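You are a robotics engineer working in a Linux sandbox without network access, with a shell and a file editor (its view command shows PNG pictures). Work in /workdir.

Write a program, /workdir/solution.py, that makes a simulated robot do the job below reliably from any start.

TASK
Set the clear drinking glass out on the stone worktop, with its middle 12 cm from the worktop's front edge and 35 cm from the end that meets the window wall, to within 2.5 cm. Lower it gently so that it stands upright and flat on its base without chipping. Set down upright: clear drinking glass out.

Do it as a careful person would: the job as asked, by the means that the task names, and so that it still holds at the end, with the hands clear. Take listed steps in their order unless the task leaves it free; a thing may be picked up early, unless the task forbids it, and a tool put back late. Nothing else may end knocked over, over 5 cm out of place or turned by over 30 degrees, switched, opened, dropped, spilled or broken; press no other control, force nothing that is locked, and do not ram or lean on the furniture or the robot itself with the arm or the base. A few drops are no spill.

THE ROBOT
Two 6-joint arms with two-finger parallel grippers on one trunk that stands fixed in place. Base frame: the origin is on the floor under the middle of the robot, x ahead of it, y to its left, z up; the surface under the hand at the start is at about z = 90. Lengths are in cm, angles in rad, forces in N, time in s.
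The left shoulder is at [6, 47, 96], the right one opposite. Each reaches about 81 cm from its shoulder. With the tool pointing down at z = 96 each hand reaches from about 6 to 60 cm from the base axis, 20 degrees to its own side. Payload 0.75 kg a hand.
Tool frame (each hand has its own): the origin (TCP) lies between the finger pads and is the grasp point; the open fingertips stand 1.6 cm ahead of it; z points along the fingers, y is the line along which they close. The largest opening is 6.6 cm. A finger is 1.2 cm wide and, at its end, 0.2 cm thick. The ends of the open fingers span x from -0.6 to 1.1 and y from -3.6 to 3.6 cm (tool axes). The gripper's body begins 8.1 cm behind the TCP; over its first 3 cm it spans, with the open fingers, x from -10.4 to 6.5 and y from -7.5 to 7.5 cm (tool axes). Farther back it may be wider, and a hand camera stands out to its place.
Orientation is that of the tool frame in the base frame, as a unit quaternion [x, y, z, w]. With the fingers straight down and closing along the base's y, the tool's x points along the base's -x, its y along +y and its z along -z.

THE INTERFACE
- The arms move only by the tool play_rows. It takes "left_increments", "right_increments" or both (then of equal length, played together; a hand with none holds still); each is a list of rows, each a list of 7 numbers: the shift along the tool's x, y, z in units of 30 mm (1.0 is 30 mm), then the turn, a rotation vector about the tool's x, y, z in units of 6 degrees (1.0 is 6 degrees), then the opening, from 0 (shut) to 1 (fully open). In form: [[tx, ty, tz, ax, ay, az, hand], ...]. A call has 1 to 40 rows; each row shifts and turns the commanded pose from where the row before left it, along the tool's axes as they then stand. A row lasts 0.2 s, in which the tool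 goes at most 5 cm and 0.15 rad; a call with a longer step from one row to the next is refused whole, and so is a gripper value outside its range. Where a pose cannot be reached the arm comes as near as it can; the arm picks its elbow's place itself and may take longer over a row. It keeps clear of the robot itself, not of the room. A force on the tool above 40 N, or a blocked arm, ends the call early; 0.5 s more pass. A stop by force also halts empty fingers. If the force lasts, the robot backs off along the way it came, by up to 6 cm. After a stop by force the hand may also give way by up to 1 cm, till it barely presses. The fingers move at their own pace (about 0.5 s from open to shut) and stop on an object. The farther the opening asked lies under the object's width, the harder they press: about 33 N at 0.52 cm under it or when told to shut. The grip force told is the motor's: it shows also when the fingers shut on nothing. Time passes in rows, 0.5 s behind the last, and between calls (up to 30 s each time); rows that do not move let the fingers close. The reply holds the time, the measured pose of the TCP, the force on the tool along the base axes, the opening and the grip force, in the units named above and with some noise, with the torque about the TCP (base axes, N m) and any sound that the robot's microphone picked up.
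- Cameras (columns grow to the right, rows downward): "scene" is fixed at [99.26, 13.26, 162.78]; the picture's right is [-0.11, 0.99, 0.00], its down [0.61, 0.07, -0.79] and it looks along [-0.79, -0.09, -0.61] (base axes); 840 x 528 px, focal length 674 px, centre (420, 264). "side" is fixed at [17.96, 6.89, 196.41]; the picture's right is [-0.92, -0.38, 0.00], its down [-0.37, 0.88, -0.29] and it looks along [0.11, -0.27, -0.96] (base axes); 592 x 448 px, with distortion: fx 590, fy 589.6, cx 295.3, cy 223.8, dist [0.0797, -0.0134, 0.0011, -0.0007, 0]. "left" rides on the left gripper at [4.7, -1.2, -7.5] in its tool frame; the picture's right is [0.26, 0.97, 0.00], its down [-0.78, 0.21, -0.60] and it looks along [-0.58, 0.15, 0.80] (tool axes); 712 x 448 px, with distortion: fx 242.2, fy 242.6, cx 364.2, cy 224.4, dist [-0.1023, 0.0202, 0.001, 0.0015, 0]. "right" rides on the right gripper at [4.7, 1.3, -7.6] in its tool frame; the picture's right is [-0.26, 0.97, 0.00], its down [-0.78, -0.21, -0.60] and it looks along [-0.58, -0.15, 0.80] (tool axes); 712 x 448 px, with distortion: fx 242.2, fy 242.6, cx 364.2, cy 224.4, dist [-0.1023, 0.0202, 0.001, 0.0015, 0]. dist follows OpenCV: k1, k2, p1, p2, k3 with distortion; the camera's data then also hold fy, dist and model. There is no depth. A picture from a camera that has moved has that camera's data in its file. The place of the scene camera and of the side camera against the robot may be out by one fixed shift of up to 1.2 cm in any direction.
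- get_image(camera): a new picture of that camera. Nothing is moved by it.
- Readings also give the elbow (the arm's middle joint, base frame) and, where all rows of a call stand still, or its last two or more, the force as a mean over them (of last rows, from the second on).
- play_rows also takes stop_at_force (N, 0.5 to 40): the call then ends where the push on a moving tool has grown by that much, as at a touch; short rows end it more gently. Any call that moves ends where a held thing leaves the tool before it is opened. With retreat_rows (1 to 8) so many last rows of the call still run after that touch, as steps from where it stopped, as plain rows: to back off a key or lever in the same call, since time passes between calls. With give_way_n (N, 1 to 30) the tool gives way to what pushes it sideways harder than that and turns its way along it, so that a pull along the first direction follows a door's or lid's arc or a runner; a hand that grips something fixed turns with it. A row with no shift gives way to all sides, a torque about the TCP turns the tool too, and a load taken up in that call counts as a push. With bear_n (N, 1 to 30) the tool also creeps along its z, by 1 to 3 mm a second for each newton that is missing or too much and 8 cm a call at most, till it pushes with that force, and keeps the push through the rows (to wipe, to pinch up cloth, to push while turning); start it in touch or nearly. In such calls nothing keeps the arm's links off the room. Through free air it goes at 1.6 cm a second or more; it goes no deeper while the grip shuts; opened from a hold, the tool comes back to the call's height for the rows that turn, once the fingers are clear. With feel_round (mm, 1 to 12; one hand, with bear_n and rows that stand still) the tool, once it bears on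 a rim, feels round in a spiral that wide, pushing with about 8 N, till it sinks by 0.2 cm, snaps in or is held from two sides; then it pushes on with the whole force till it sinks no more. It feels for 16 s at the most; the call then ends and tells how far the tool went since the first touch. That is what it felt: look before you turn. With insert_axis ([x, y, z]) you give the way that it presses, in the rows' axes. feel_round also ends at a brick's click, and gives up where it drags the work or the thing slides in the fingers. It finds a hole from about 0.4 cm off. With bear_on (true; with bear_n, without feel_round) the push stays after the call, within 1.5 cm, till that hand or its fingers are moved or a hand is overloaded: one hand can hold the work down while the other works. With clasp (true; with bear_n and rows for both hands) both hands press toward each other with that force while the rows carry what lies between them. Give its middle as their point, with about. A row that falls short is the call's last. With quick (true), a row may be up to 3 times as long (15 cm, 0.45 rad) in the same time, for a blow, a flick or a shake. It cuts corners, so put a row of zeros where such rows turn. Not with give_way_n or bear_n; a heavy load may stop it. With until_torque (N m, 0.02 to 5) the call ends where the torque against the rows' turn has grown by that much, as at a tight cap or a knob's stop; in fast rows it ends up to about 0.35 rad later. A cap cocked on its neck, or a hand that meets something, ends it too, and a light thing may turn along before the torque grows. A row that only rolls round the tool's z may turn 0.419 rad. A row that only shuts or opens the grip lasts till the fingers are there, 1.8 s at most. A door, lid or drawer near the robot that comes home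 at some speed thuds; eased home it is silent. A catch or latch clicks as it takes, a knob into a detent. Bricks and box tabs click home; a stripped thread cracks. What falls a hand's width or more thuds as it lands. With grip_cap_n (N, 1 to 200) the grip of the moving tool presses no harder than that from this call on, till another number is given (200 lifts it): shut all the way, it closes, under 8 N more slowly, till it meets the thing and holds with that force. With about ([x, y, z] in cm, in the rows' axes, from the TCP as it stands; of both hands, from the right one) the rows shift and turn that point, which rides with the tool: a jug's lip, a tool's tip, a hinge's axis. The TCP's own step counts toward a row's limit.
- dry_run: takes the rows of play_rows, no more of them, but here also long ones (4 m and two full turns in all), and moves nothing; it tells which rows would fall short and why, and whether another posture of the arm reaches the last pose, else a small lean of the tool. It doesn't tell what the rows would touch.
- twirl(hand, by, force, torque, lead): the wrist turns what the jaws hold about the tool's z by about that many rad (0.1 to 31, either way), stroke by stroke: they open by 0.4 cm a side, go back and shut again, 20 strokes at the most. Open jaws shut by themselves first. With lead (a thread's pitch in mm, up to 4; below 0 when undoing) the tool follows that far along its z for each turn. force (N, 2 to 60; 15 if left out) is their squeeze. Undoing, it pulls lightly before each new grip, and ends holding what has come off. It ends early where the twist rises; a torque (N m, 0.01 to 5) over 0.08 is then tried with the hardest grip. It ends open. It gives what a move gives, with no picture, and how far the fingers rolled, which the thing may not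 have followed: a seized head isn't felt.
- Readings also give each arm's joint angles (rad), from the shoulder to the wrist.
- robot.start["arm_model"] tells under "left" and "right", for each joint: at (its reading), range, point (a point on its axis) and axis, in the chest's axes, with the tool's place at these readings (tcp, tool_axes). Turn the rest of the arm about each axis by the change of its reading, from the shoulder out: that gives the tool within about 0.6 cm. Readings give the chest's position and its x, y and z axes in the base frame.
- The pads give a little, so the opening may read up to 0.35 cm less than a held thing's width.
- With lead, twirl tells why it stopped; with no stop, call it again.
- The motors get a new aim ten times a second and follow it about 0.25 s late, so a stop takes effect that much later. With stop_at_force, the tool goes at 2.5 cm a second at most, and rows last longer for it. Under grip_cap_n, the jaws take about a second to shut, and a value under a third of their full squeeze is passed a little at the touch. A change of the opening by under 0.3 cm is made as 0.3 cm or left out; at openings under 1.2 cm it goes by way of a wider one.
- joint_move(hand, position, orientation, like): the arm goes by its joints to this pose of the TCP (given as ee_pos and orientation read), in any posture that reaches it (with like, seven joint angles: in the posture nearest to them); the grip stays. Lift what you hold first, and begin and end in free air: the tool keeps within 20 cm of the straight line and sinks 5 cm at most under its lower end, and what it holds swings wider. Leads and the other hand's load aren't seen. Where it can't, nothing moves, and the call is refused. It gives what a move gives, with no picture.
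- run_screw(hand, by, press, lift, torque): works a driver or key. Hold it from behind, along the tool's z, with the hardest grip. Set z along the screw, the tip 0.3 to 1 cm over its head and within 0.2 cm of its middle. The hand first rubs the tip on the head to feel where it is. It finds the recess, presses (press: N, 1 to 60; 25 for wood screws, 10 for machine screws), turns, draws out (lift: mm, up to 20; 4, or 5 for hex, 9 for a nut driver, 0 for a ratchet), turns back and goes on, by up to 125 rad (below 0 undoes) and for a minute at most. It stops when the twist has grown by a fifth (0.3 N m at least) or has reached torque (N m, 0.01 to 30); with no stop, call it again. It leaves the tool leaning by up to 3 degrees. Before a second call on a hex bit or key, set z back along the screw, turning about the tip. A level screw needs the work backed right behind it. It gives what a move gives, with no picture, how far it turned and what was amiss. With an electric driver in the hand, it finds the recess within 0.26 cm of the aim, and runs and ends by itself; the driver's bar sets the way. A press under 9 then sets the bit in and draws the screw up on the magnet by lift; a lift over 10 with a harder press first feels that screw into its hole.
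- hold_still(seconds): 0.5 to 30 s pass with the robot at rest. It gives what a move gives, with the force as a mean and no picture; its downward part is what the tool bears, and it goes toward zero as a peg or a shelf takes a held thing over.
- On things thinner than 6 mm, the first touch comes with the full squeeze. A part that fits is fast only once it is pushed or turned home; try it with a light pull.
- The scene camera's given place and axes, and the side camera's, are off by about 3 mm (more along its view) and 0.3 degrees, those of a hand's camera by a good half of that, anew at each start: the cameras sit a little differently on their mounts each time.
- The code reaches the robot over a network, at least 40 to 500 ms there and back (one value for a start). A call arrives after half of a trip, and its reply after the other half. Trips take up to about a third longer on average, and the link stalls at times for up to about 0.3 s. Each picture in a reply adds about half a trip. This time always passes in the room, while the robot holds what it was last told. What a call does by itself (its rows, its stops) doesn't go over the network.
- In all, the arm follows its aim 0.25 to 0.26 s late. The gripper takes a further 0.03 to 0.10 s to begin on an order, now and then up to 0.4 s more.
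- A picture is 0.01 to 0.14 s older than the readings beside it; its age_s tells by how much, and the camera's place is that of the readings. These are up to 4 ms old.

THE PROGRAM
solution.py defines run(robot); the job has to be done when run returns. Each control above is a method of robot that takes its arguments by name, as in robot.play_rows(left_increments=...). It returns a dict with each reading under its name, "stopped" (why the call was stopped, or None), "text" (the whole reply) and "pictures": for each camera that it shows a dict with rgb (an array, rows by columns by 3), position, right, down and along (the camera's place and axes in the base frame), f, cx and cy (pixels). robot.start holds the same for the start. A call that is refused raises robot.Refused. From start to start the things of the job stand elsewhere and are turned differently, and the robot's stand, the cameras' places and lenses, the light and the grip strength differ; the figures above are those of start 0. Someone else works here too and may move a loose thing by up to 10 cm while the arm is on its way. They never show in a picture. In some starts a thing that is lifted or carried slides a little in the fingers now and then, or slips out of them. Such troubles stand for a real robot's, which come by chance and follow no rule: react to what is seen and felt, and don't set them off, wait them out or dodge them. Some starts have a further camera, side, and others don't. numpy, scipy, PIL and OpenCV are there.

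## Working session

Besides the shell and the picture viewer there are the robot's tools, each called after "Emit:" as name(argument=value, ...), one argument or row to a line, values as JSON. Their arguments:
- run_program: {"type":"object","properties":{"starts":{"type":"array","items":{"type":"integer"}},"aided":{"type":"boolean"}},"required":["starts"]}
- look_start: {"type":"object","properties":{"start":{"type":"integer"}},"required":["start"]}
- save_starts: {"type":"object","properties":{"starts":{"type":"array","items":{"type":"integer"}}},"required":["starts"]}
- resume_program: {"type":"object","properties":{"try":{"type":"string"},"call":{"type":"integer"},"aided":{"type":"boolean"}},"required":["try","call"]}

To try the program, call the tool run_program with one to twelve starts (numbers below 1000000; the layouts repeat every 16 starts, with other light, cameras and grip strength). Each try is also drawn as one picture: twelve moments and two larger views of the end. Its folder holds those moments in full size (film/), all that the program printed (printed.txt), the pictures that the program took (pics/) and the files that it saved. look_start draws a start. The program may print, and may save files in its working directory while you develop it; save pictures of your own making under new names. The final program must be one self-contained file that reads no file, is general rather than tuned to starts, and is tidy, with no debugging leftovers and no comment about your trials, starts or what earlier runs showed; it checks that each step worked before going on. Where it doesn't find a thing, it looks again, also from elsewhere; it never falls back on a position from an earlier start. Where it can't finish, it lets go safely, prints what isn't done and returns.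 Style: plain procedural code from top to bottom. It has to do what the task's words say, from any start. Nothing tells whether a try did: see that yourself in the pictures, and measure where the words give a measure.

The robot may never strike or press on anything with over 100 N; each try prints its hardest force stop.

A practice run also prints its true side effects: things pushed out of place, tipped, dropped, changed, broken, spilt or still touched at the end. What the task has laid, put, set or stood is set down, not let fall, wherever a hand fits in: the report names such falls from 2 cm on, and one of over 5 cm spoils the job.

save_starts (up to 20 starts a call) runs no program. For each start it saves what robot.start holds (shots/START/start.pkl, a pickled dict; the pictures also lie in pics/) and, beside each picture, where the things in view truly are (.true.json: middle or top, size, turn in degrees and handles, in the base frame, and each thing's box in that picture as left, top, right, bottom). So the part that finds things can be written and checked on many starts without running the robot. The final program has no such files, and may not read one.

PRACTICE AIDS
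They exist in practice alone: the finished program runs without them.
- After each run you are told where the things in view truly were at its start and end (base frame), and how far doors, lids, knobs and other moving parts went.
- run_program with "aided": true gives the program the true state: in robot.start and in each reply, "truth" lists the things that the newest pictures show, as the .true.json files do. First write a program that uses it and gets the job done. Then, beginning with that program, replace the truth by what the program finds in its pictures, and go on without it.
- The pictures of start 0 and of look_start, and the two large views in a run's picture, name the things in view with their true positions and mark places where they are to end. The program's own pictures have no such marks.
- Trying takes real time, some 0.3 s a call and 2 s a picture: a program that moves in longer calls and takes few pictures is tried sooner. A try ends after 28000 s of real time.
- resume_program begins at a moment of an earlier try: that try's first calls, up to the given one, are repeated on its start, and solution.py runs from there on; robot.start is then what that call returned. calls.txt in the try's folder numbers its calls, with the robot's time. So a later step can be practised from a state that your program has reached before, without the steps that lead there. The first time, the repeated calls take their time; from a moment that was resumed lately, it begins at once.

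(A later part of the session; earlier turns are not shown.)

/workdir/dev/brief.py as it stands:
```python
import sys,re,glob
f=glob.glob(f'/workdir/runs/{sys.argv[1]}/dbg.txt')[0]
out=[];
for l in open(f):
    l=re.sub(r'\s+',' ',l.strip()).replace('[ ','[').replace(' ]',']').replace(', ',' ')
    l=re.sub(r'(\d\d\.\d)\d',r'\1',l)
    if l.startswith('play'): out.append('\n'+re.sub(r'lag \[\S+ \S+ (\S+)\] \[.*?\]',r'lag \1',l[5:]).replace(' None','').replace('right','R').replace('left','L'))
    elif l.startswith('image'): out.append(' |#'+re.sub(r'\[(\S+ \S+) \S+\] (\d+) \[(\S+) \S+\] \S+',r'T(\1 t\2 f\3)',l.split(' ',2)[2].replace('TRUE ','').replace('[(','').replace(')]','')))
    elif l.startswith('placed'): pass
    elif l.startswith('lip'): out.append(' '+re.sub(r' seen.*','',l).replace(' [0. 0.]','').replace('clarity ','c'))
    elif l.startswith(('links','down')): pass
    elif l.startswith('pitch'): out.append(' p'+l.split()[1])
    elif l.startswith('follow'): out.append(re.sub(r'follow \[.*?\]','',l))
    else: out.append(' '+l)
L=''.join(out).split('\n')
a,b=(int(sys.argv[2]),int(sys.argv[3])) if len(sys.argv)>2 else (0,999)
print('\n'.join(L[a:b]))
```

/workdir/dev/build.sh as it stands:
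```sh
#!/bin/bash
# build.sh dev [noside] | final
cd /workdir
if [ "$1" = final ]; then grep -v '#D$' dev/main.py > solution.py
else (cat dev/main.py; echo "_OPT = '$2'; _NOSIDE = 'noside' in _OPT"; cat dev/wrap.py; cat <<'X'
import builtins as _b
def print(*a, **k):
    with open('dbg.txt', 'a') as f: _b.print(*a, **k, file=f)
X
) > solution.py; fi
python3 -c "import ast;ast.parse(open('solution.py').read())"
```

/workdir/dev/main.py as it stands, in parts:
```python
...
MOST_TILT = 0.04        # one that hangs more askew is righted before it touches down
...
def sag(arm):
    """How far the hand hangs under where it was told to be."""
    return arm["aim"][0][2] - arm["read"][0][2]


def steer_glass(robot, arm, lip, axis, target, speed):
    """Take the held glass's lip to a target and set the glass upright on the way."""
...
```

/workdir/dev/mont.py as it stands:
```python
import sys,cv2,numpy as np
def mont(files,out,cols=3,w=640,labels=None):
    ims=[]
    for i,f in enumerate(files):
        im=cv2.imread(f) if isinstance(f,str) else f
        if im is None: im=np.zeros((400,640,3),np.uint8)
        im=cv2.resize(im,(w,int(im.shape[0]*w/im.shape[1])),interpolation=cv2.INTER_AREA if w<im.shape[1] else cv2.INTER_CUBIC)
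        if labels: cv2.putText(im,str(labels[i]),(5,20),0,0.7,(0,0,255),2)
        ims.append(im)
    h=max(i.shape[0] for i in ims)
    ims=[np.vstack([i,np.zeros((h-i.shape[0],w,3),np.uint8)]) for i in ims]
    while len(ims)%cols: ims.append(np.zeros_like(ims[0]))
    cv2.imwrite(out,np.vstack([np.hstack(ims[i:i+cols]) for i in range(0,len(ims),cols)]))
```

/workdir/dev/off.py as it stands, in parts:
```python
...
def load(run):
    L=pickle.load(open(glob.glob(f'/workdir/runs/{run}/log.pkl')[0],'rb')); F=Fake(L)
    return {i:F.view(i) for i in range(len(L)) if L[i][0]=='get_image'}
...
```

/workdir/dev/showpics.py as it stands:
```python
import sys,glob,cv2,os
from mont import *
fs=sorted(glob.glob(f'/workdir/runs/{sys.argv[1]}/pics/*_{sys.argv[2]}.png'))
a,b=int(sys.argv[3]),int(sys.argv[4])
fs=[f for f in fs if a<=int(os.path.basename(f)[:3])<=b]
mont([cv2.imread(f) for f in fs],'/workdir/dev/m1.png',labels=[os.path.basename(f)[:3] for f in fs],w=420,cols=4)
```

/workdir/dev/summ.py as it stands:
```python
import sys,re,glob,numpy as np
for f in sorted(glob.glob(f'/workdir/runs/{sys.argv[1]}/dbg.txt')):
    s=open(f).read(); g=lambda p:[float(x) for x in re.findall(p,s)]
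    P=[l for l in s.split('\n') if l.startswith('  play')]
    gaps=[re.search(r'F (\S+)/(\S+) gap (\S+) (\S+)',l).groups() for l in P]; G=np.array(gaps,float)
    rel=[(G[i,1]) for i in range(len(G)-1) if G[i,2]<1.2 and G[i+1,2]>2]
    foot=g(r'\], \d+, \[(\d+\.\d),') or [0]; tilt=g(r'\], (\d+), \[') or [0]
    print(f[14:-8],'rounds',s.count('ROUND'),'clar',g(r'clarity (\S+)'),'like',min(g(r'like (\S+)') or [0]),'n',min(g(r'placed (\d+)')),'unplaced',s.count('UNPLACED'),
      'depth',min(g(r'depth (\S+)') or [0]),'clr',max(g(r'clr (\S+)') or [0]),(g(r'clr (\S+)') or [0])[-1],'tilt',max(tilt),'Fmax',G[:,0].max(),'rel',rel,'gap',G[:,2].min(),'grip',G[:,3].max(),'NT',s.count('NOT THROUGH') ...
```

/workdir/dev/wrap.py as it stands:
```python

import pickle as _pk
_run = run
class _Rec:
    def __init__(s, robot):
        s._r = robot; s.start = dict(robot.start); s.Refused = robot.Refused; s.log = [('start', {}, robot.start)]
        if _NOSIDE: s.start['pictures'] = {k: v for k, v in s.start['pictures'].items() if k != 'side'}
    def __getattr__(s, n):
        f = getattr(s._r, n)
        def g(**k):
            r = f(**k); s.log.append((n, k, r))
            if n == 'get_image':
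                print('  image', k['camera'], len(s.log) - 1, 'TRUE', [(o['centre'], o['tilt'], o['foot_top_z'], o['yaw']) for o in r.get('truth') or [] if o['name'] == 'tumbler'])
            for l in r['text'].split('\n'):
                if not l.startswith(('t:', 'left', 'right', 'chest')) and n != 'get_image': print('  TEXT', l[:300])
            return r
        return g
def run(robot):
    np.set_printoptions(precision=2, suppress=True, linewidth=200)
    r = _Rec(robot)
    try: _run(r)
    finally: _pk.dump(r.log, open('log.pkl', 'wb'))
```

View /workdir/dev/m2.png

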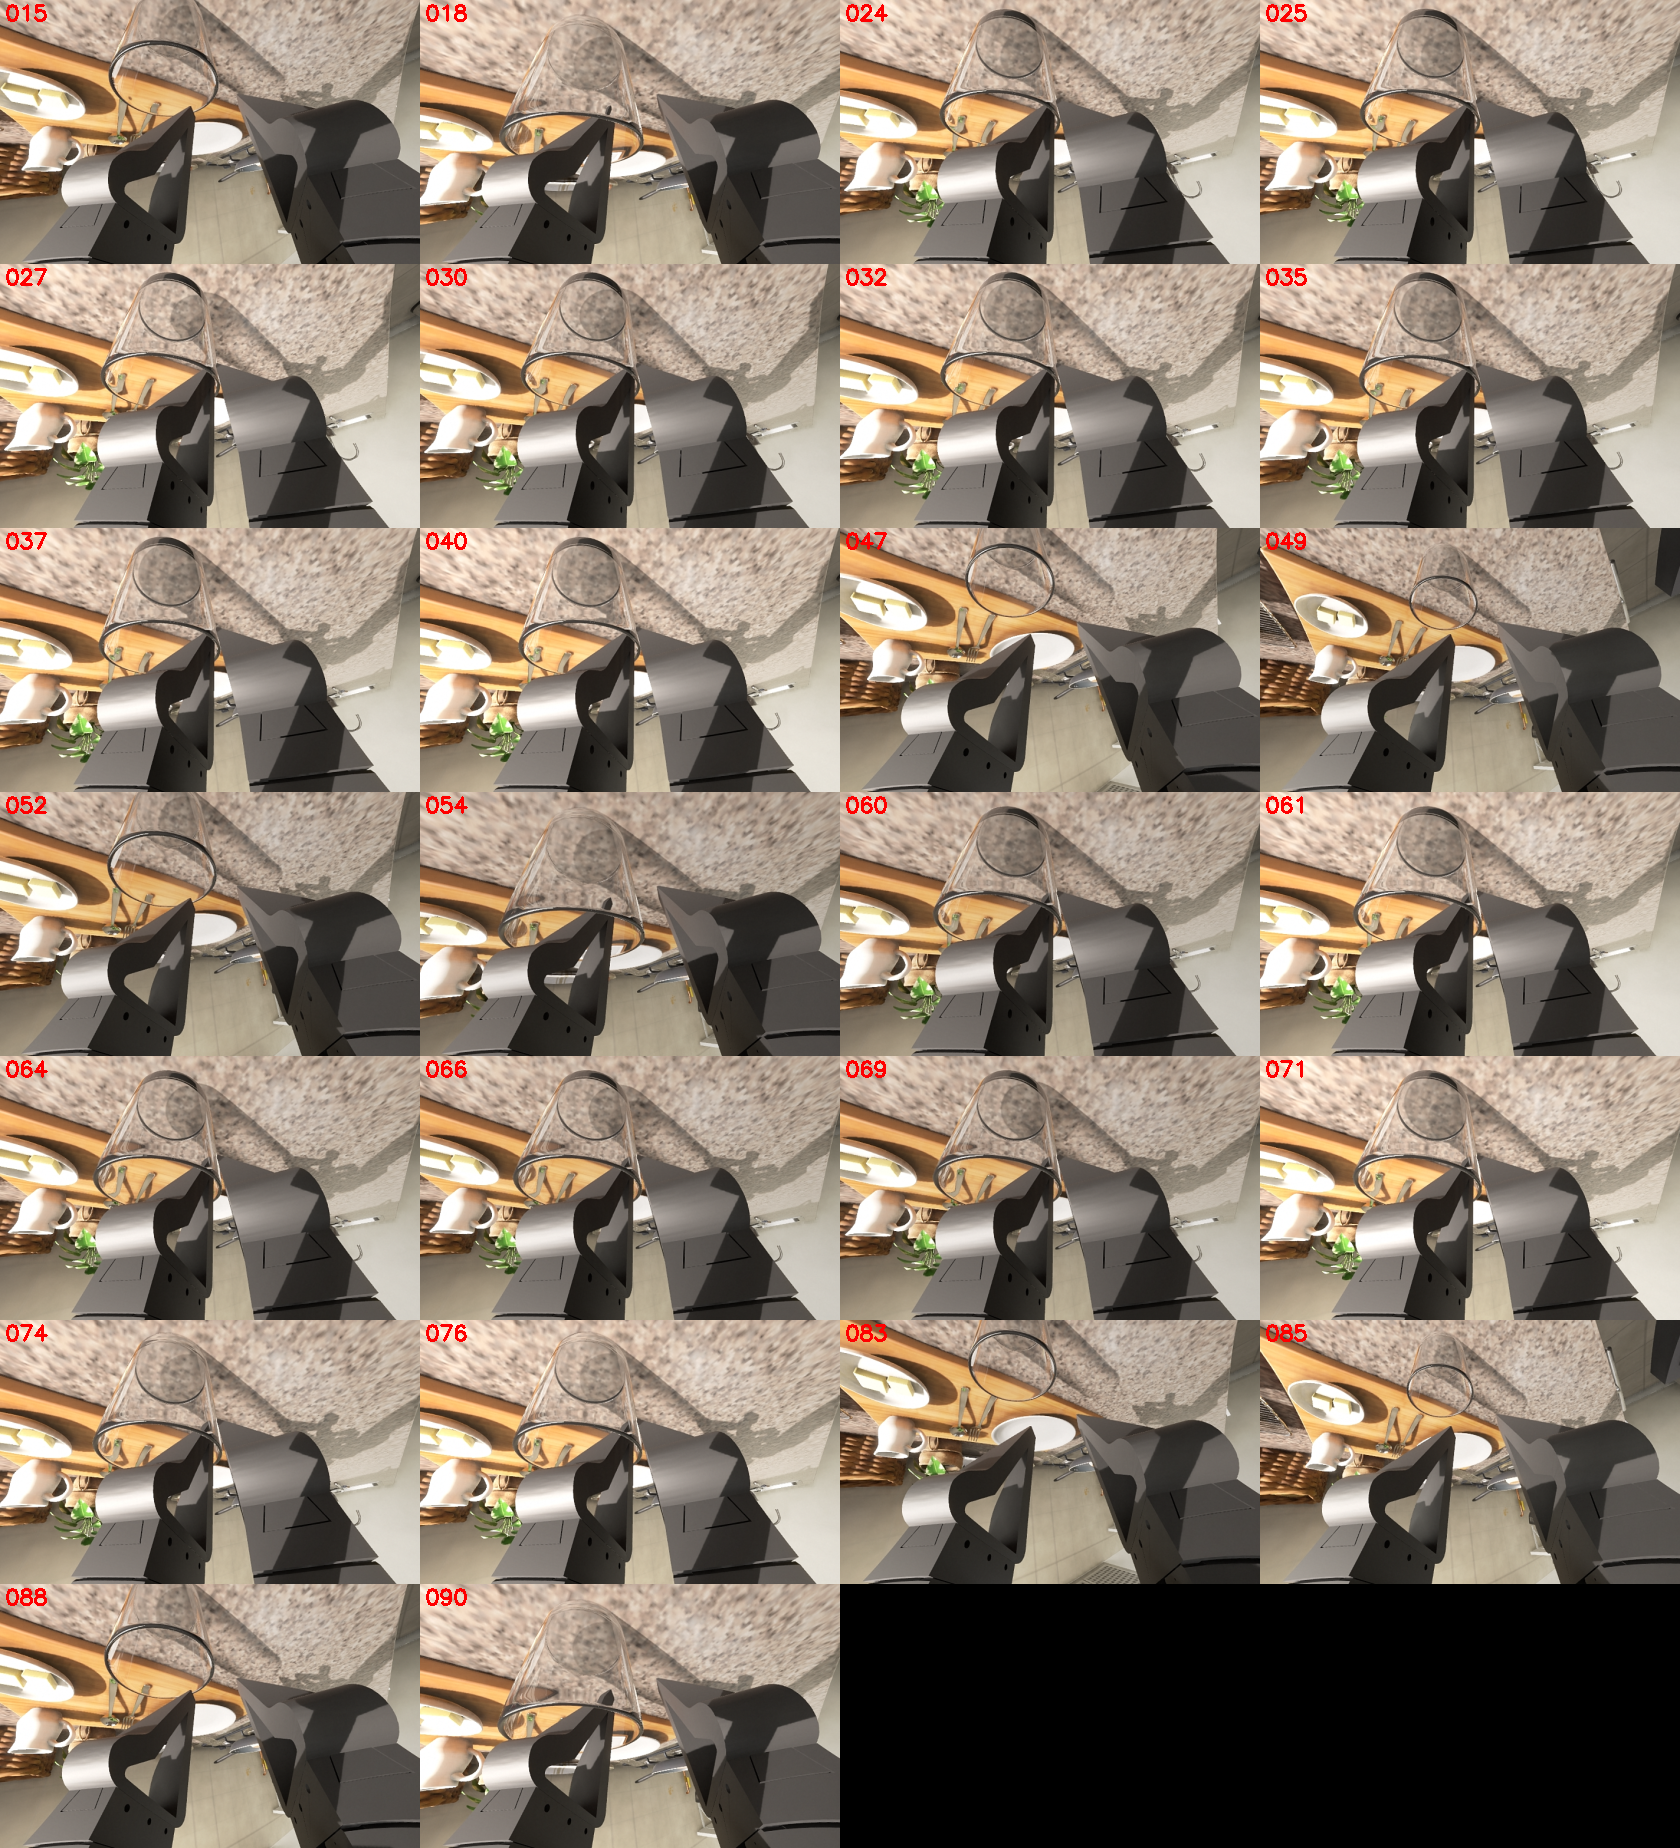

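View /workdir/runs/016_start125/film.png

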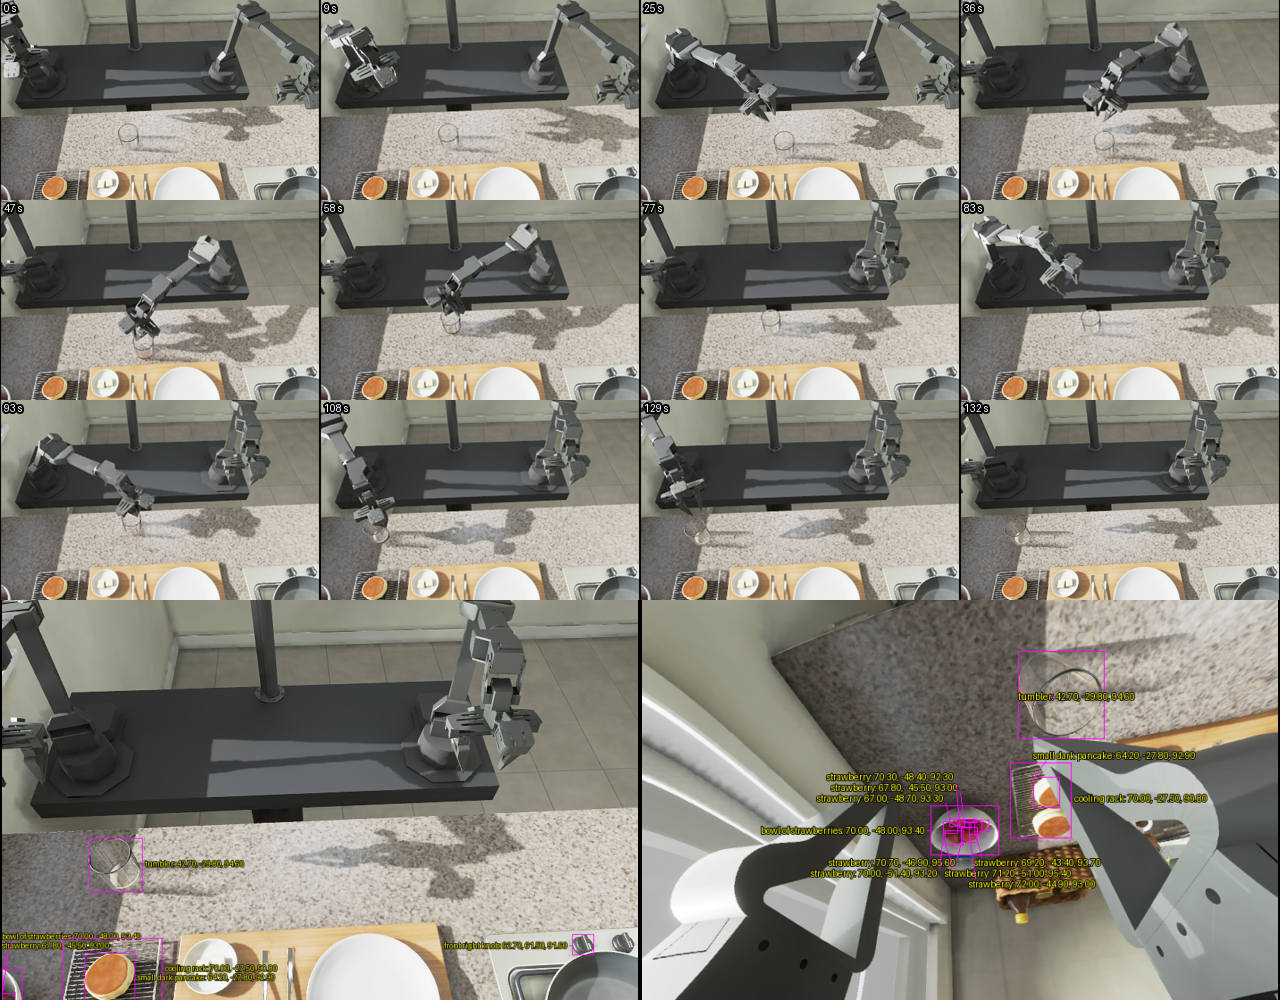

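```bash
cd /workdir/dev && python3 showpics.py 016_start125 right 10 23; for n in 010 013 015 018 023; do python3 -c "
import json;d=json.load(open('/workdir/runs/016_start125/pics/${n}_right.json'));print('$n',d['position'])"; done; grep -n "def set_down" -A 19 main.py
```

```text
010 [32.46, -21.85, 125.54]
013 [33.81, -13.77, 119.21]
015 [35.97, -6.5, 112.97]
018 [38.0, -3.82, 106.75]
023 [37.42, -4.52, 110.44]
710:def set_down(robot, arm, stone, hold):
711-    """Lower the glass in small, slow steps till the worktop bears it. Tells whether it does."""
712-    last_z = np.inf
713-    for count in range(25):
714-        if not holds_wall(arm):
715-            break
716-        lip, axis, _ = watch(robot, arm, stone, hold)
717-        height, z = clearance(hold, lip, axis), true_pose(arm)[0][2]
718-        # The joints' friction feels like a touch too: the higher the glass looks, the more is asked.
719-        if last_z - z < 0.1 and arm["borne"] > np.interp(height, [0.1, 1.0], [8.0, 16.0]):
720-            return True
721-        last_z = z
722-        step = np.clip(max(height, sag(arm)), 0.2, 0.8)
723-        if count < 2 and (height > 1.0 or np.hypot(axis[0], axis[1]) > MOST_TILT):
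724-            steer_glass(robot, arm, lip, axis, np.r_[lip[:2], max(lip[2] - step, hold["rest"] + 0.6)], 1.0)
725-        else:
726-            play(robot, arm, arm["aim"][0] - step * UP, arm["aim"][1], 0.6)
727-    return False
728-
729-
```

View /workdir/dev/m1.png

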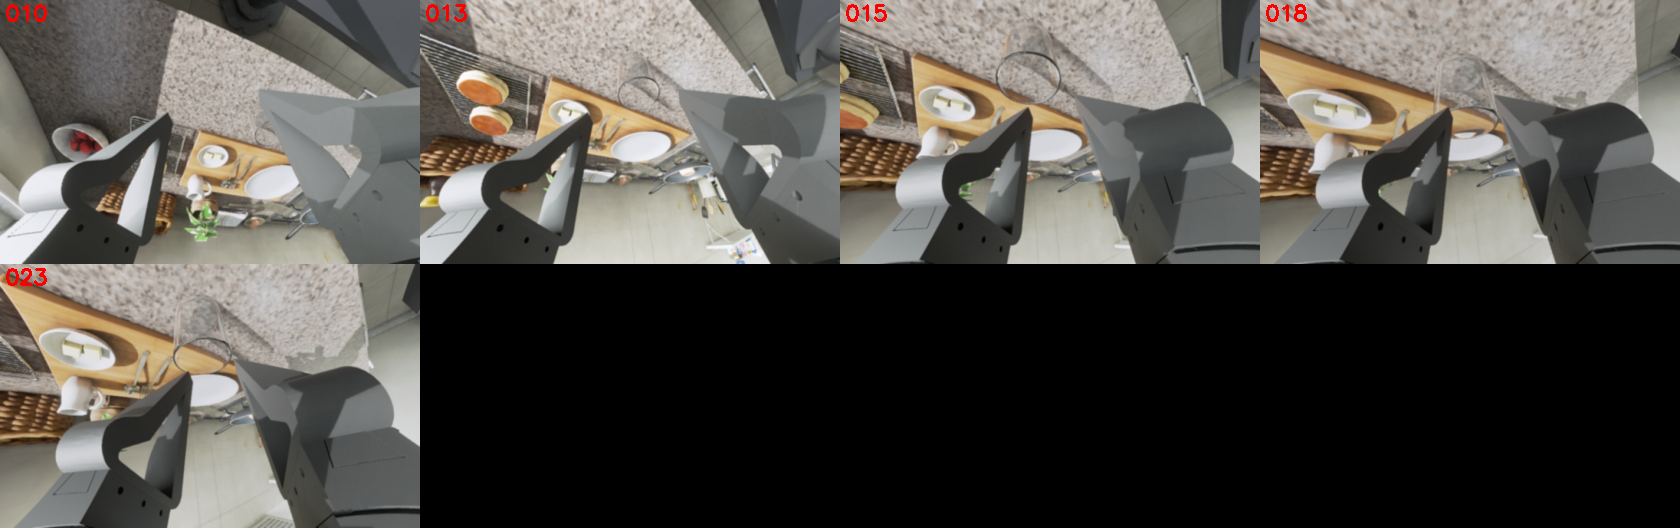

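```bash
cd /workdir && python3 - <<'E'
p='dev/main.py'; s=open(p).read()
old="""        if count < 2 and (height > 1.0 or np.hypot(axis[0], axis[1]) > MOST_TILT):
"""
new="""        hangs_askew = height > 0.4 and np.hypot(axis[0], axis[1]) > MOST_TILT
        if count < 2 and (height > 1.0 or hangs_askew):
"""
assert old in s
open(p,'w').write(s.replace(old,new))
E
dev/build.sh dev
```

```text
(no output)
```

Emit:
run_program(
  starts=[121,41,21],
  aided=true,
)

```text
start 121: the program ran to its end; ended at 95 s after 72 calls; force stops 0; side effects: none; picture: runs/018_start121/film.png
truly, at the start (base frame, cm): tumbler middle [48.5, -2.1, 94.6], turned 165.0 degrees; front worktop top [43.5, 30.0, 90.0], turned -90.0 degrees; oven temperature dial middle [28.7, 51.5, 80.6], turned to 0.0 degrees (shut 0.0, open 260.0); front right knob middle [62.7, 56.5, 91.6], turned to 0.0 degrees (shut 0.0, open 160.0); small dark pancake middle [64.2, -32.8, 92.9]; back right knob middle [62.7, 64.5, 91.6], turned to 0.0 degrees (shut 0.0, open 160.0); butter pat middle [63.8, -16.0, 93.2]; butter dish middle [63.5, -14.5, 92.8], turned -90.0 degrees; butter pat middle [63.3, -13.1, 93.2]
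truly, at the end (base frame, cm): tumbler middle [42.4, -34.9, 94.6], turned 149.0 degrees; front worktop top [43.5, 30.0, 90.0], turned -90.0 degrees; oven temperature dial middle [28.7, 51.5, 80.6], turned to 0.0 degrees (shut 0.0, open 260.0); small dark pancake middle [64.2, -32.8, 92.9]; strawberry middle [67.0, -53.7, 93.3], turned -157.0 degrees; strawberry middle [67.7, -50.6, 93.0], turned -86.0 degrees; strawberry middle [69.2, -48.5, 93.7], turned -30.0 degrees; front right knob middle [62.7, 56.5, 91.6], turned to 0.0 degrees (shut 0.0, open 160.0); strawberry middle [70.7, -51.9, 95.6], turned -73.0 degrees; cooling rack middle [70.0, -32.5, 90.8], turned -88.0 degrees; bowl of strawberries middle [70.0, -53.0, 93.4], turned -90.0 degrees; strawberry middle [70.3, -53.4, 92.3], turned 139.0 degrees; strawberry middle [71.2, -56.0, 95.4], turned 96.0 degrees; butter pat middle [63.8, -16.0, 93.2]; strawberry middle [70.0, -56.4, 93.2], turned 153.0 degrees; strawberry middle [72.0, -49.9, 93.0], turned -78.0 degrees
truly, parts that move: oven temperature dial turns from 0 (shut) to 260 (open) degrees: 0 at the start, 0 to 0 on the way, 0 at the end; front right knob turns from 0 (shut) to 160 (open) degrees: 0 at the start, 0 to 0 on the way, 0 at the end; back right knob turns from 0 (shut) to 160 (open) degrees: 0 at the start, 0 to 0 on the way, 0 at the end; top kitchen unit drawer slides from 0 (shut) to 475 (open) mm: 0 at the start, 0 to 0 on the way, 0 at the end; second kitchen unit drawer slides from 0 (shut) to 475 (open) mm: 0 at the start, 0 to 0 on the way, 0 at the end

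start 41: the program ran to its end; ended at 70 s after 44 calls; force stops 0; side effects: none; picture: runs/018_start41/film.png
truly, at the start (base frame, cm): tumbler middle [48.5, -2.1, 94.6], turned 165.0 degrees; front worktop top [43.5, 30.0, 90.0], turned -90.0 degrees; front right knob middle [62.7, 56.5, 91.6], turned to 0.0 degrees (shut 0.0, open 160.0); back right knob middle [62.7, 64.5, 91.6], turned to 0.0 degrees (shut 0.0, open 160.0); oven temperature dial middle [28.7, 51.5, 80.6], turned to 0.0 degrees (shut 0.0, open 260.0); back left knob middle [62.7, 72.5, 91.6], turned to 0.0 degrees (shut 0.0, open 160.0); front left knob middle [62.7, 80.5, 91.6], turned to 0.0 degrees (shut 0.0, open 160.0); oven mode dial middle [28.7, 85.5, 80.6], turned to 0.0 degrees (shut 0.0, open 270.0); small dark pancake middle [64.2, -32.8, 92.9]; golden pancake middle [79.9, 55.9, 96.0]; butter pat middle [63.8, -16.0, 93.2]; butter pat middle [63.3, -13.1, 93.2]; butter dish middle [63.5, -14.5, 92.8], turned -90.0 degrees
truly, at the end (base frame, cm): tumbler middle [42.5, -35.0, 94.6], turned 143.0 degrees; front worktop top [43.5, 30.0, 90.0], turned -90.0 degrees; front right knob middle [62.7, 56.5, 91.6], turned to 0.0 degrees (shut 0.0, open 160.0); back right knob middle [62.7, 64.5, 91.6], turned to 0.0 degrees (shut 0.0, open 160.0); oven temperature dial middle [28.7, 51.5, 80.6], turned to 0.0 degrees (shut 0.0, open 260.0); back left knob middle [62.7, 72.5, 91.6], turned to 0.0 degrees (shut 0.0, open 160.0); front left knob middle [62.7, 80.5, 91.6], turned to 0.0 degrees (shut 0.0, open 160.0); small dark pancake middle [64.2, -32.8, 92.9]; oven mode dial middle [28.7, 85.5, 80.6], turned to 0.0 degrees (shut 0.0, open 270.0); strawberry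 middle [67.0, -53.7, 93.3], turned -157.0 degrees; strawberry middle [67.7, -50.6, 93.0], turned -86.0 degrees; strawberry middle [69.2, -48.5, 93.7], turned -30.0 degrees; golden pancake middle [79.9, 55.9, 96.0]; strawberry middle [70.7, -51.9, 95.6], turned -73.0 degrees; bowl of strawberries middle [70.0, -53.0, 93.4], turned -90.0 degrees; cooling rack middle [70.0, -32.5, 90.8], turned -88.0 degrees
truly, parts that move: front right knob turns from 0 (shut) to 160 (open) degrees: 0 at the start, 0 to 0 on the way, 0 at the end; back right knob turns from 0 (shut) to 160 (open) degrees: 0 at the start, 0 to 0 on the way, 0 at the end; oven temperature dial turns from 0 (shut) to 260 (open) degrees: 0 at the start, 0 to 0 on the way, 0 at the end; back left knob turns from 0 (shut) to 160 (open) degrees: 0 at the start, 0 to 0 on the way, 0 at the end; front left knob turns from 0 (shut) to 160 (open) degrees: 0 at the start, 0 to 0 on the way, 0 at the end; oven mode dial turns from 0 (shut) to 270 (open) degrees: 0 at the start, 0 to 0 on the way, 0 at the end; top kitchen unit drawer slides from 0 (shut) to 475 (open) mm: 0 at the start, 0 to 0 on the way, 0 at the end

start 21: the program ran to its end; ended at 68 s after 56 calls; force stops 0; side effects: none; picture: runs/018_start21/film.png
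truly, at the start (base frame, cm): tumbler middle [49.6, -4.7, 94.6], turned -24.0 degrees; front worktop top [48.5, 35.0, 90.0], turned -90.0 degrees; oven temperature dial middle [33.7, 56.5, 80.6], turned to 0.0 degrees (shut 0.0, open 260.0); front right knob middle [67.7, 61.5, 91.6], turned to 0.0 degrees (shut 0.0, open 160.0); back right knob middle [67.7, 69.5, 91.6], turned to 0.0 degrees (shut 0.0, open 160.0); back left knob middle [67.7, 77.5, 91.6], turned to 0.0 degrees (shut 0.0, open 160.0); oven mode dial middle [33.7, 90.5, 80.6], turned to 0.0 degrees (shut 0.0, open 270.0); front left knob middle [67.7, 85.5, 91.6], turned to 0.0 degrees (shut 0.0, open 160.0)
truly, at the end (base frame, cm): tumbler middle [47.5, -30.3, 94.6], turned -52.0 degrees; front worktop top [48.5, 35.0, 90.0], turned -90.0 degrees; oven temperature dial middle [33.7, 56.5, 80.6], turned to 0.0 degrees (shut 0.0, open 260.0); front right knob middle [67.7, 61.5, 91.6], turned to 0.0 degrees (shut 0.0, open 160.0); back right knob middle [67.7, 69.5, 91.6], turned to 0.0 degrees (shut 0.0, open 160.0); back left knob middle [67.7, 77.5, 91.6], turned to 0.0 degrees (shut 0.0, open 160.0); oven mode dial middle [33.7, 90.5, 80.6], turned to 0.0 degrees (shut 0.0, open 270.0); front left knob middle [67.7, 85.5, 91.6], turned to 0.0 degrees (shut 0.0, open 160.0); small dark pancake middle [69.2, -27.8, 92.9]; strawberry middle [72.0, -48.7, 93.3], turned -157.0 degrees; strawberry middle [72.8, -45.5, 93.0], turned -86.0 degrees; strawberry middle [74.2, -43.4, 93.7], turned -30.0 degrees
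truly, parts that move: oven temperature dial turns from 0 (shut) to 260 (open) degrees: 0 at the start, 0 to 0 on the way, 0 at the end; front right knob turns from 0 (shut) to 160 (open) degrees: 0 at the start, 0 to 0 on the way, 0 at the end; back right knob turns from 0 (shut) to 160 (open) degrees: 0 at the start, 0 to 0 on the way, 0 at the end; back left knob turns from 0 (shut) to 160 (open) degrees: 0 at the start, 0 to 0 on the way, 0 at the end; oven mode dial turns from 0 (shut) to 270 (open) degrees: 0 at the start, 0 to 0 on the way, 0 at the end; front left knob turns from 0 (shut) to 160 (open) degrees: 0 at the start, 0 to 0 on the way, 0 at the end; top kitchen unit drawer slides from 0 (shut) to 475 (open) mm: 0 at the start, 0 to 0 on the way, 0 at the end
```

```bash
cd /workdir && dev/build.sh final && cd dev && python3 summ.py '018_*'; for s in 121 41 21; do echo == $s; python3 brief.py 018_start$s | grep -E 'depth|ROUND' | sed -E 's/ cand.*ROUND/ ROUND/; s/like \S+ //g' | cut -c1-150; done
```

```text
018_start121 rounds 2 clar [0.72, 0.86, 0.84, 0.72, 0.76, 0.8, 0.55] like 0.45 n 96.0 unplaced 0 depth 0.31 clr 2.08 0.04 tilt 7.0 Fmax 29.0 rel [np.float64(10.0), np.float64(10.0)] gap 0.28 grip 33.2 NT 0 edge ['0.5', '0.53'] Done , 0.3 cm
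018_start21 rounds 2 clar [0.85, 0.77, 0.14, 0.56, 0.82, 0.79, 0.41, 0.71] like 0.63 n 120.0 unplaced 0 depth 1.96 clr 1.87 0.0 tilt 3.0 Fmax 33.0 rel [np.float64(10.0)] gap 0.32 grip 28.8 NT 0 edge ['0.44', '0.55'] Done , 0.2 cm
018_start41 rounds 1 clar [0.61, 0.79, 0.82, 0.58] like 0.44 n 93.0 unplaced 0 depth 1.18 clr 1.78 0.05 tilt 5.0 Fmax 27.0 rel [np.float64(10.0)] gap 0.4 grip 28.4 NT 0 edge ['0.52', '0.53'] Done , 0.2 cm
== 121
R 8.3 [37.0 -20.1 118.1] lag 0.13 F 29/-18 gap 6.6 0.0 |#9 T(48.5 -2.1 t0 f90.0) edge [0. 30.4 0.5 0.06 99.7 0.05] edge [90. -69.9 0.53 0.1 25.0 0.07]
R 27.6 [45.9 0.6 99.3] lag -3.26 F 18/-3 gap 0.39 32.8 |#20 T(48.7 -1.8 t4 f91.3) [-4.3 0.] depth 1.29 clr 1.28
R 31.2 [43.8 -10.0 99.7] lag -2.04 F 23/1 gap 0.28 33.2 |#22 T(46.3 -12.2 t7 f90.2) [-0.9 -6.7] depth 0.31 clr 0.50 |#23 T(46.3 -12.2 t7 f90.2) [-1. -
R 34.1 [43.5 -10.5 101.1] lag -0.41 F 22/-9 gap 0.28 32.5 |#25 T(46.1 -13.1 t2 f91.9) [-0.9 -1.6] depth 0.34 clr 2.08
R 36.6 [43.5 -10.5 100.3] lag -0.3 F 17/-6 gap 0.28 32.4 |#27 T(46.0 -13.2 t1 f91.3) [0.1 -0.1] depth 0.34 clr 1.50
R 39.5 [43.6 -10.3 99.9] lag 0.04 F 6/4 gap 0.28 33.2 |#29 T(46.2 -13.0 t1 f90.8) [-0.2 -0.2] depth 0.34 clr 1.03
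R 42.3 [43.6 -10.3 99.1] lag 0.05 F 7/6 gap 0.28 33.2 |#31 T(46.2 -13.0 t1 f90.0) [-0.1 -0.1] depth 0.34 clr 0.24
R 44.4 [43.6 -10.3 99.0] lag 0.23 F 8/7 gap 0.28 33.1 |#33 T(46.2 -12.9 t0 f90.0) [-0.6 -0.1] depth 0.34 clr 0.19
R 46.5 [43.6 -10.2 99.0] lag 0.38 F 13/10 gap 0.28 33.0 |#35 T(46.2 -12.9 t0 f90.0) [-0.5 0.3] depth 0.36 clr 0.17
R 52.4 [42.8 -11.1 106.9] lag -1.79 F 8/-4 gap 3.28 0.1 |#39 T(46.2 -12.9 t0 f90.0) |#40 T(46.2 -12.9 t0 f90.0) |#41 T(46.2 -12.9 t0 f90.0) ROUND righ
R 67.3 [43.8 -9.97 98.5] lag -2.4 F 16/-4 gap 0.33 32.9 |#52 T(46.2 -12.6 t3 f91.2) [-0.2 -2.9] depth 2.34 clr 1.26
R 71.0 [42.4 -20.6 98.7] lag -1.53 F 19/1 gap 0.3 33.1 |#54 T(44.1 -23.7 t2 f90.7) [1.3 1.5] depth 1.49 clr 0.79
R 74.9 [41.2 -31.6 99.4] lag -1.02 F 17/1 gap 0.29 33.0 |#56 T(42.3 -34.8 t1 f91.0) [0.2 -0.3] depth 0.97 clr 1.06 |#57 T(42.3 -34.9 t1 f91.0) [0.2 -0
R 77.8 [41.1 -31.5 99.1] lag -0.83 F 15/1 gap 0.29 32.5 |#59 T(42.3 -34.9 t1 f90.7) [-0.1 -0.3] depth 0.97 clr 0.77
R 80.6 [41.0 -31.5 98.6] lag -0.54 F 11/2 gap 0.29 32.8 |#61 T(42.3 -34.9 t1 f90.2) [-0.6 -0.5] depth 0.98 clr 0.25
R 83.1 [41.0 -31.5 98.4] lag -0.21 F 12/7 gap 0.29 32.9 |#63 T(42.3 -34.9 t1 f90.0) [-0.9 -0.3] depth 1.00 clr 0.05
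R 85.1 [41.0 -31.5 98.3] lag -0.04 F 15/10 gap 0.29 33.0 |#65 T(42.4 -34.9 t0 f90.0) [-0.9 -0.1] depth 1.01 clr 0.04
== 41
R 10.1 [36.8 -20.1 118.1] lag 0.16 F 9/-4 gap 6.6 0.1 |#9 T(48.5 -2.1 t0 f90.0) edge [0. 30.3 0.52 0.06 98.7 0.03] edge [90. -70.0 0.53 0.1 25.0 0.08]
R 31.0 [45.7 0.6 99.6] lag -3.11 F 24/-2 gap 0.43 28.2 |#20 T(48.8 -1.9 t5 f91.5) [-4.3 1.1] depth 1.18 clr 1.58
R 35.2 [43.7 -10.0 99.9] lag -1.94 F 22/0 gap 0.43 28.2 |#22 T(46.2 -12.7 t1 f91.7) [-0.9 -0.5] depth 1.18 clr 1.78
R 39.3 [42.2 -21.0 99.7] lag -1.32 F 18/-1 gap 0.43 28.0 |#24 T(44.1 -24.0 t0 f91.5) [-0.5 -0.4] depth 1.20 clr 1.61
R 43.4 [41.3 -31.8 99.7] lag -0.98 F 15/0 gap 0.43 27.8 |#26 T(42.5 -35.0 t0 f91.5) [-0.3 -0.2] depth 1.19 clr 1.53 |#27 T(42.5 -35.0 t0 f91.4) [-0.3 
R 47.2 [41.1 -31.7 99.3] lag -0.49 F 11/3 gap 0.43 28.3 |#29 T(42.4 -35.1 t0 f91.1) [-0.4 -0.2] depth 1.21 clr 1.20
R 50.0 [41.0 -31.7 99.0] lag -0.15 F 5/2 gap 0.43 27.9 |#31 T(42.3 -35.1 t0 f90.8) [-0.5 -0.2] depth 1.21 clr 0.92
R 53.3 [41.1 -31.7 98.7] lag 0.28 F 6/6 gap 0.43 28.0 |#33 T(42.4 -35.1 t1 f90.4) [-1.3 -0.5] depth 1.21 clr 0.47
R 56.1 [41.1 -31.7 98.2] lag 0.3 F 7/7 gap 0.43 28.4 |#35 T(42.5 -35.0 t1 f90.0) [-1.4 -0.5] depth 1.20 clr 0.06
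R 58.6 [41.1 -31.7 98.2] lag 0.48 F 11/10 gap 0.4 27.6 |#37 T(42.4 -35.0 t1 f90.0) [-1.6 -0.2] depth 1.20 clr 0.05
== 21
R 7.6 [37.0 -20.0 118.0] lag 0.08 F 33/-22 gap 6.6 0.0 |#9 T(49.6 -4.7 t0 f90.0) edge [0. 35.2 0.44 0.05 97.6 0.07] edge [90. -65.2 0.55 0.09 25.0 0.1
R 19.9 [46.4 -2.87 107.3] lag -2.07 F 24/6 gap 3.3 0.1 |#16 T(48.0 -11.2 t0 f90.0) |#17 T(48.0 -11.2 t0 f90.0) |#18 T(48.0 -11.2 t0 f90.0) ROUND right
R 33.9 [45.4 -8.66 98.8] lag -2.42 F 18/-3 gap 0.32 28.5 |#29 T(47.4 -11.5 t3 f91.3) [-0.5 -2.7] depth 1.98 clr 1.37
R 37.2 [45.8 -17.6 99.2] lag -1.56 F 22/0 gap 0.32 28.1 |#31 T(47.4 -20.9 t1 f91.8) [-0.1 -0.7] depth 1.98 clr 1.87
R 40.5 [46.6 -26.6 98.9] lag -1.3 F 20/0 gap 0.32 27.4 |#33 T(47.6 -30.1 t0 f91.6) [-0.1 -0.2] depth 1.96 clr 1.59 |#34 T(47.6 -30.1 t0 f91.6) [-0.1 -
R 43.3 [46.6 -27. 98.3] lag -1.01 F 13/-1 gap 0.32 27.9 |#36 T(47.5 -30.4 t0 f91.1) [-0.3 -0.] depth 1.96 clr 1.08
R 45.2 [46.6 -26.9 98.2] lag -0.68 F 8/-2 gap 0.32 27.9 |#38 T(47.5 -30.4 t0 f90.9) [-0.5 -0.2] depth 1.96 clr 0.90
R 48.0 [46.5 -27.0 97.6] lag -0.46 F 10/3 gap 0.32 27.6 |#40 T(47.5 -30.4 t1 f90.3) [-0.8 -0.3] depth 1.97 clr 0.29
R 50.1 [46.6 -27.0 97.4] lag -0.22 F 8/3 gap 0.32 27.7 |#42 T(47.5 -30.4 t1 f90.1) [-1. -0.4] depth 1.97 clr 0.11
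R 52.0 [46.5 -27.0 97.3] lag -0.13 F 13/6 gap 0.32 27.7 |#44 T(47.4 -30.4 t1 f90.0) [-1. -0.3] depth 1.97 clr -0.01
R 54.0 [46.5 -26.9 97.3] lag 0.03 F 16/10 gap 0.32 28.8 |#46 T(47.4 -30.3 t1 f90.0) [-1. 0.3] depth 1.98 clr 0.00
```

```bash
cd /workdir && python3 - <<'E'
p='dev/main.py'; s=open(p).read()
old="""            steer_glass(robot, arm, lip, axis, np.r_[lip[:2], max(lip[2] - step, hold["rest"] + 0.6)], 1.0)
"""
new="""            rebound = max(sag(arm) - 1.0, 0)    # held back by friction, and freed as the joints turn
            target_z = max(lip[2] - step, hold["rest"] + 0.6) - rebound
            steer_glass(robot, arm, lip, axis, np.r_[lip[:2], target_z], 1.0)
"""
assert old in s
open(p,'w').write(s.replace(old,new))
E
dev/build.sh dev
```

```text
(no output)
```

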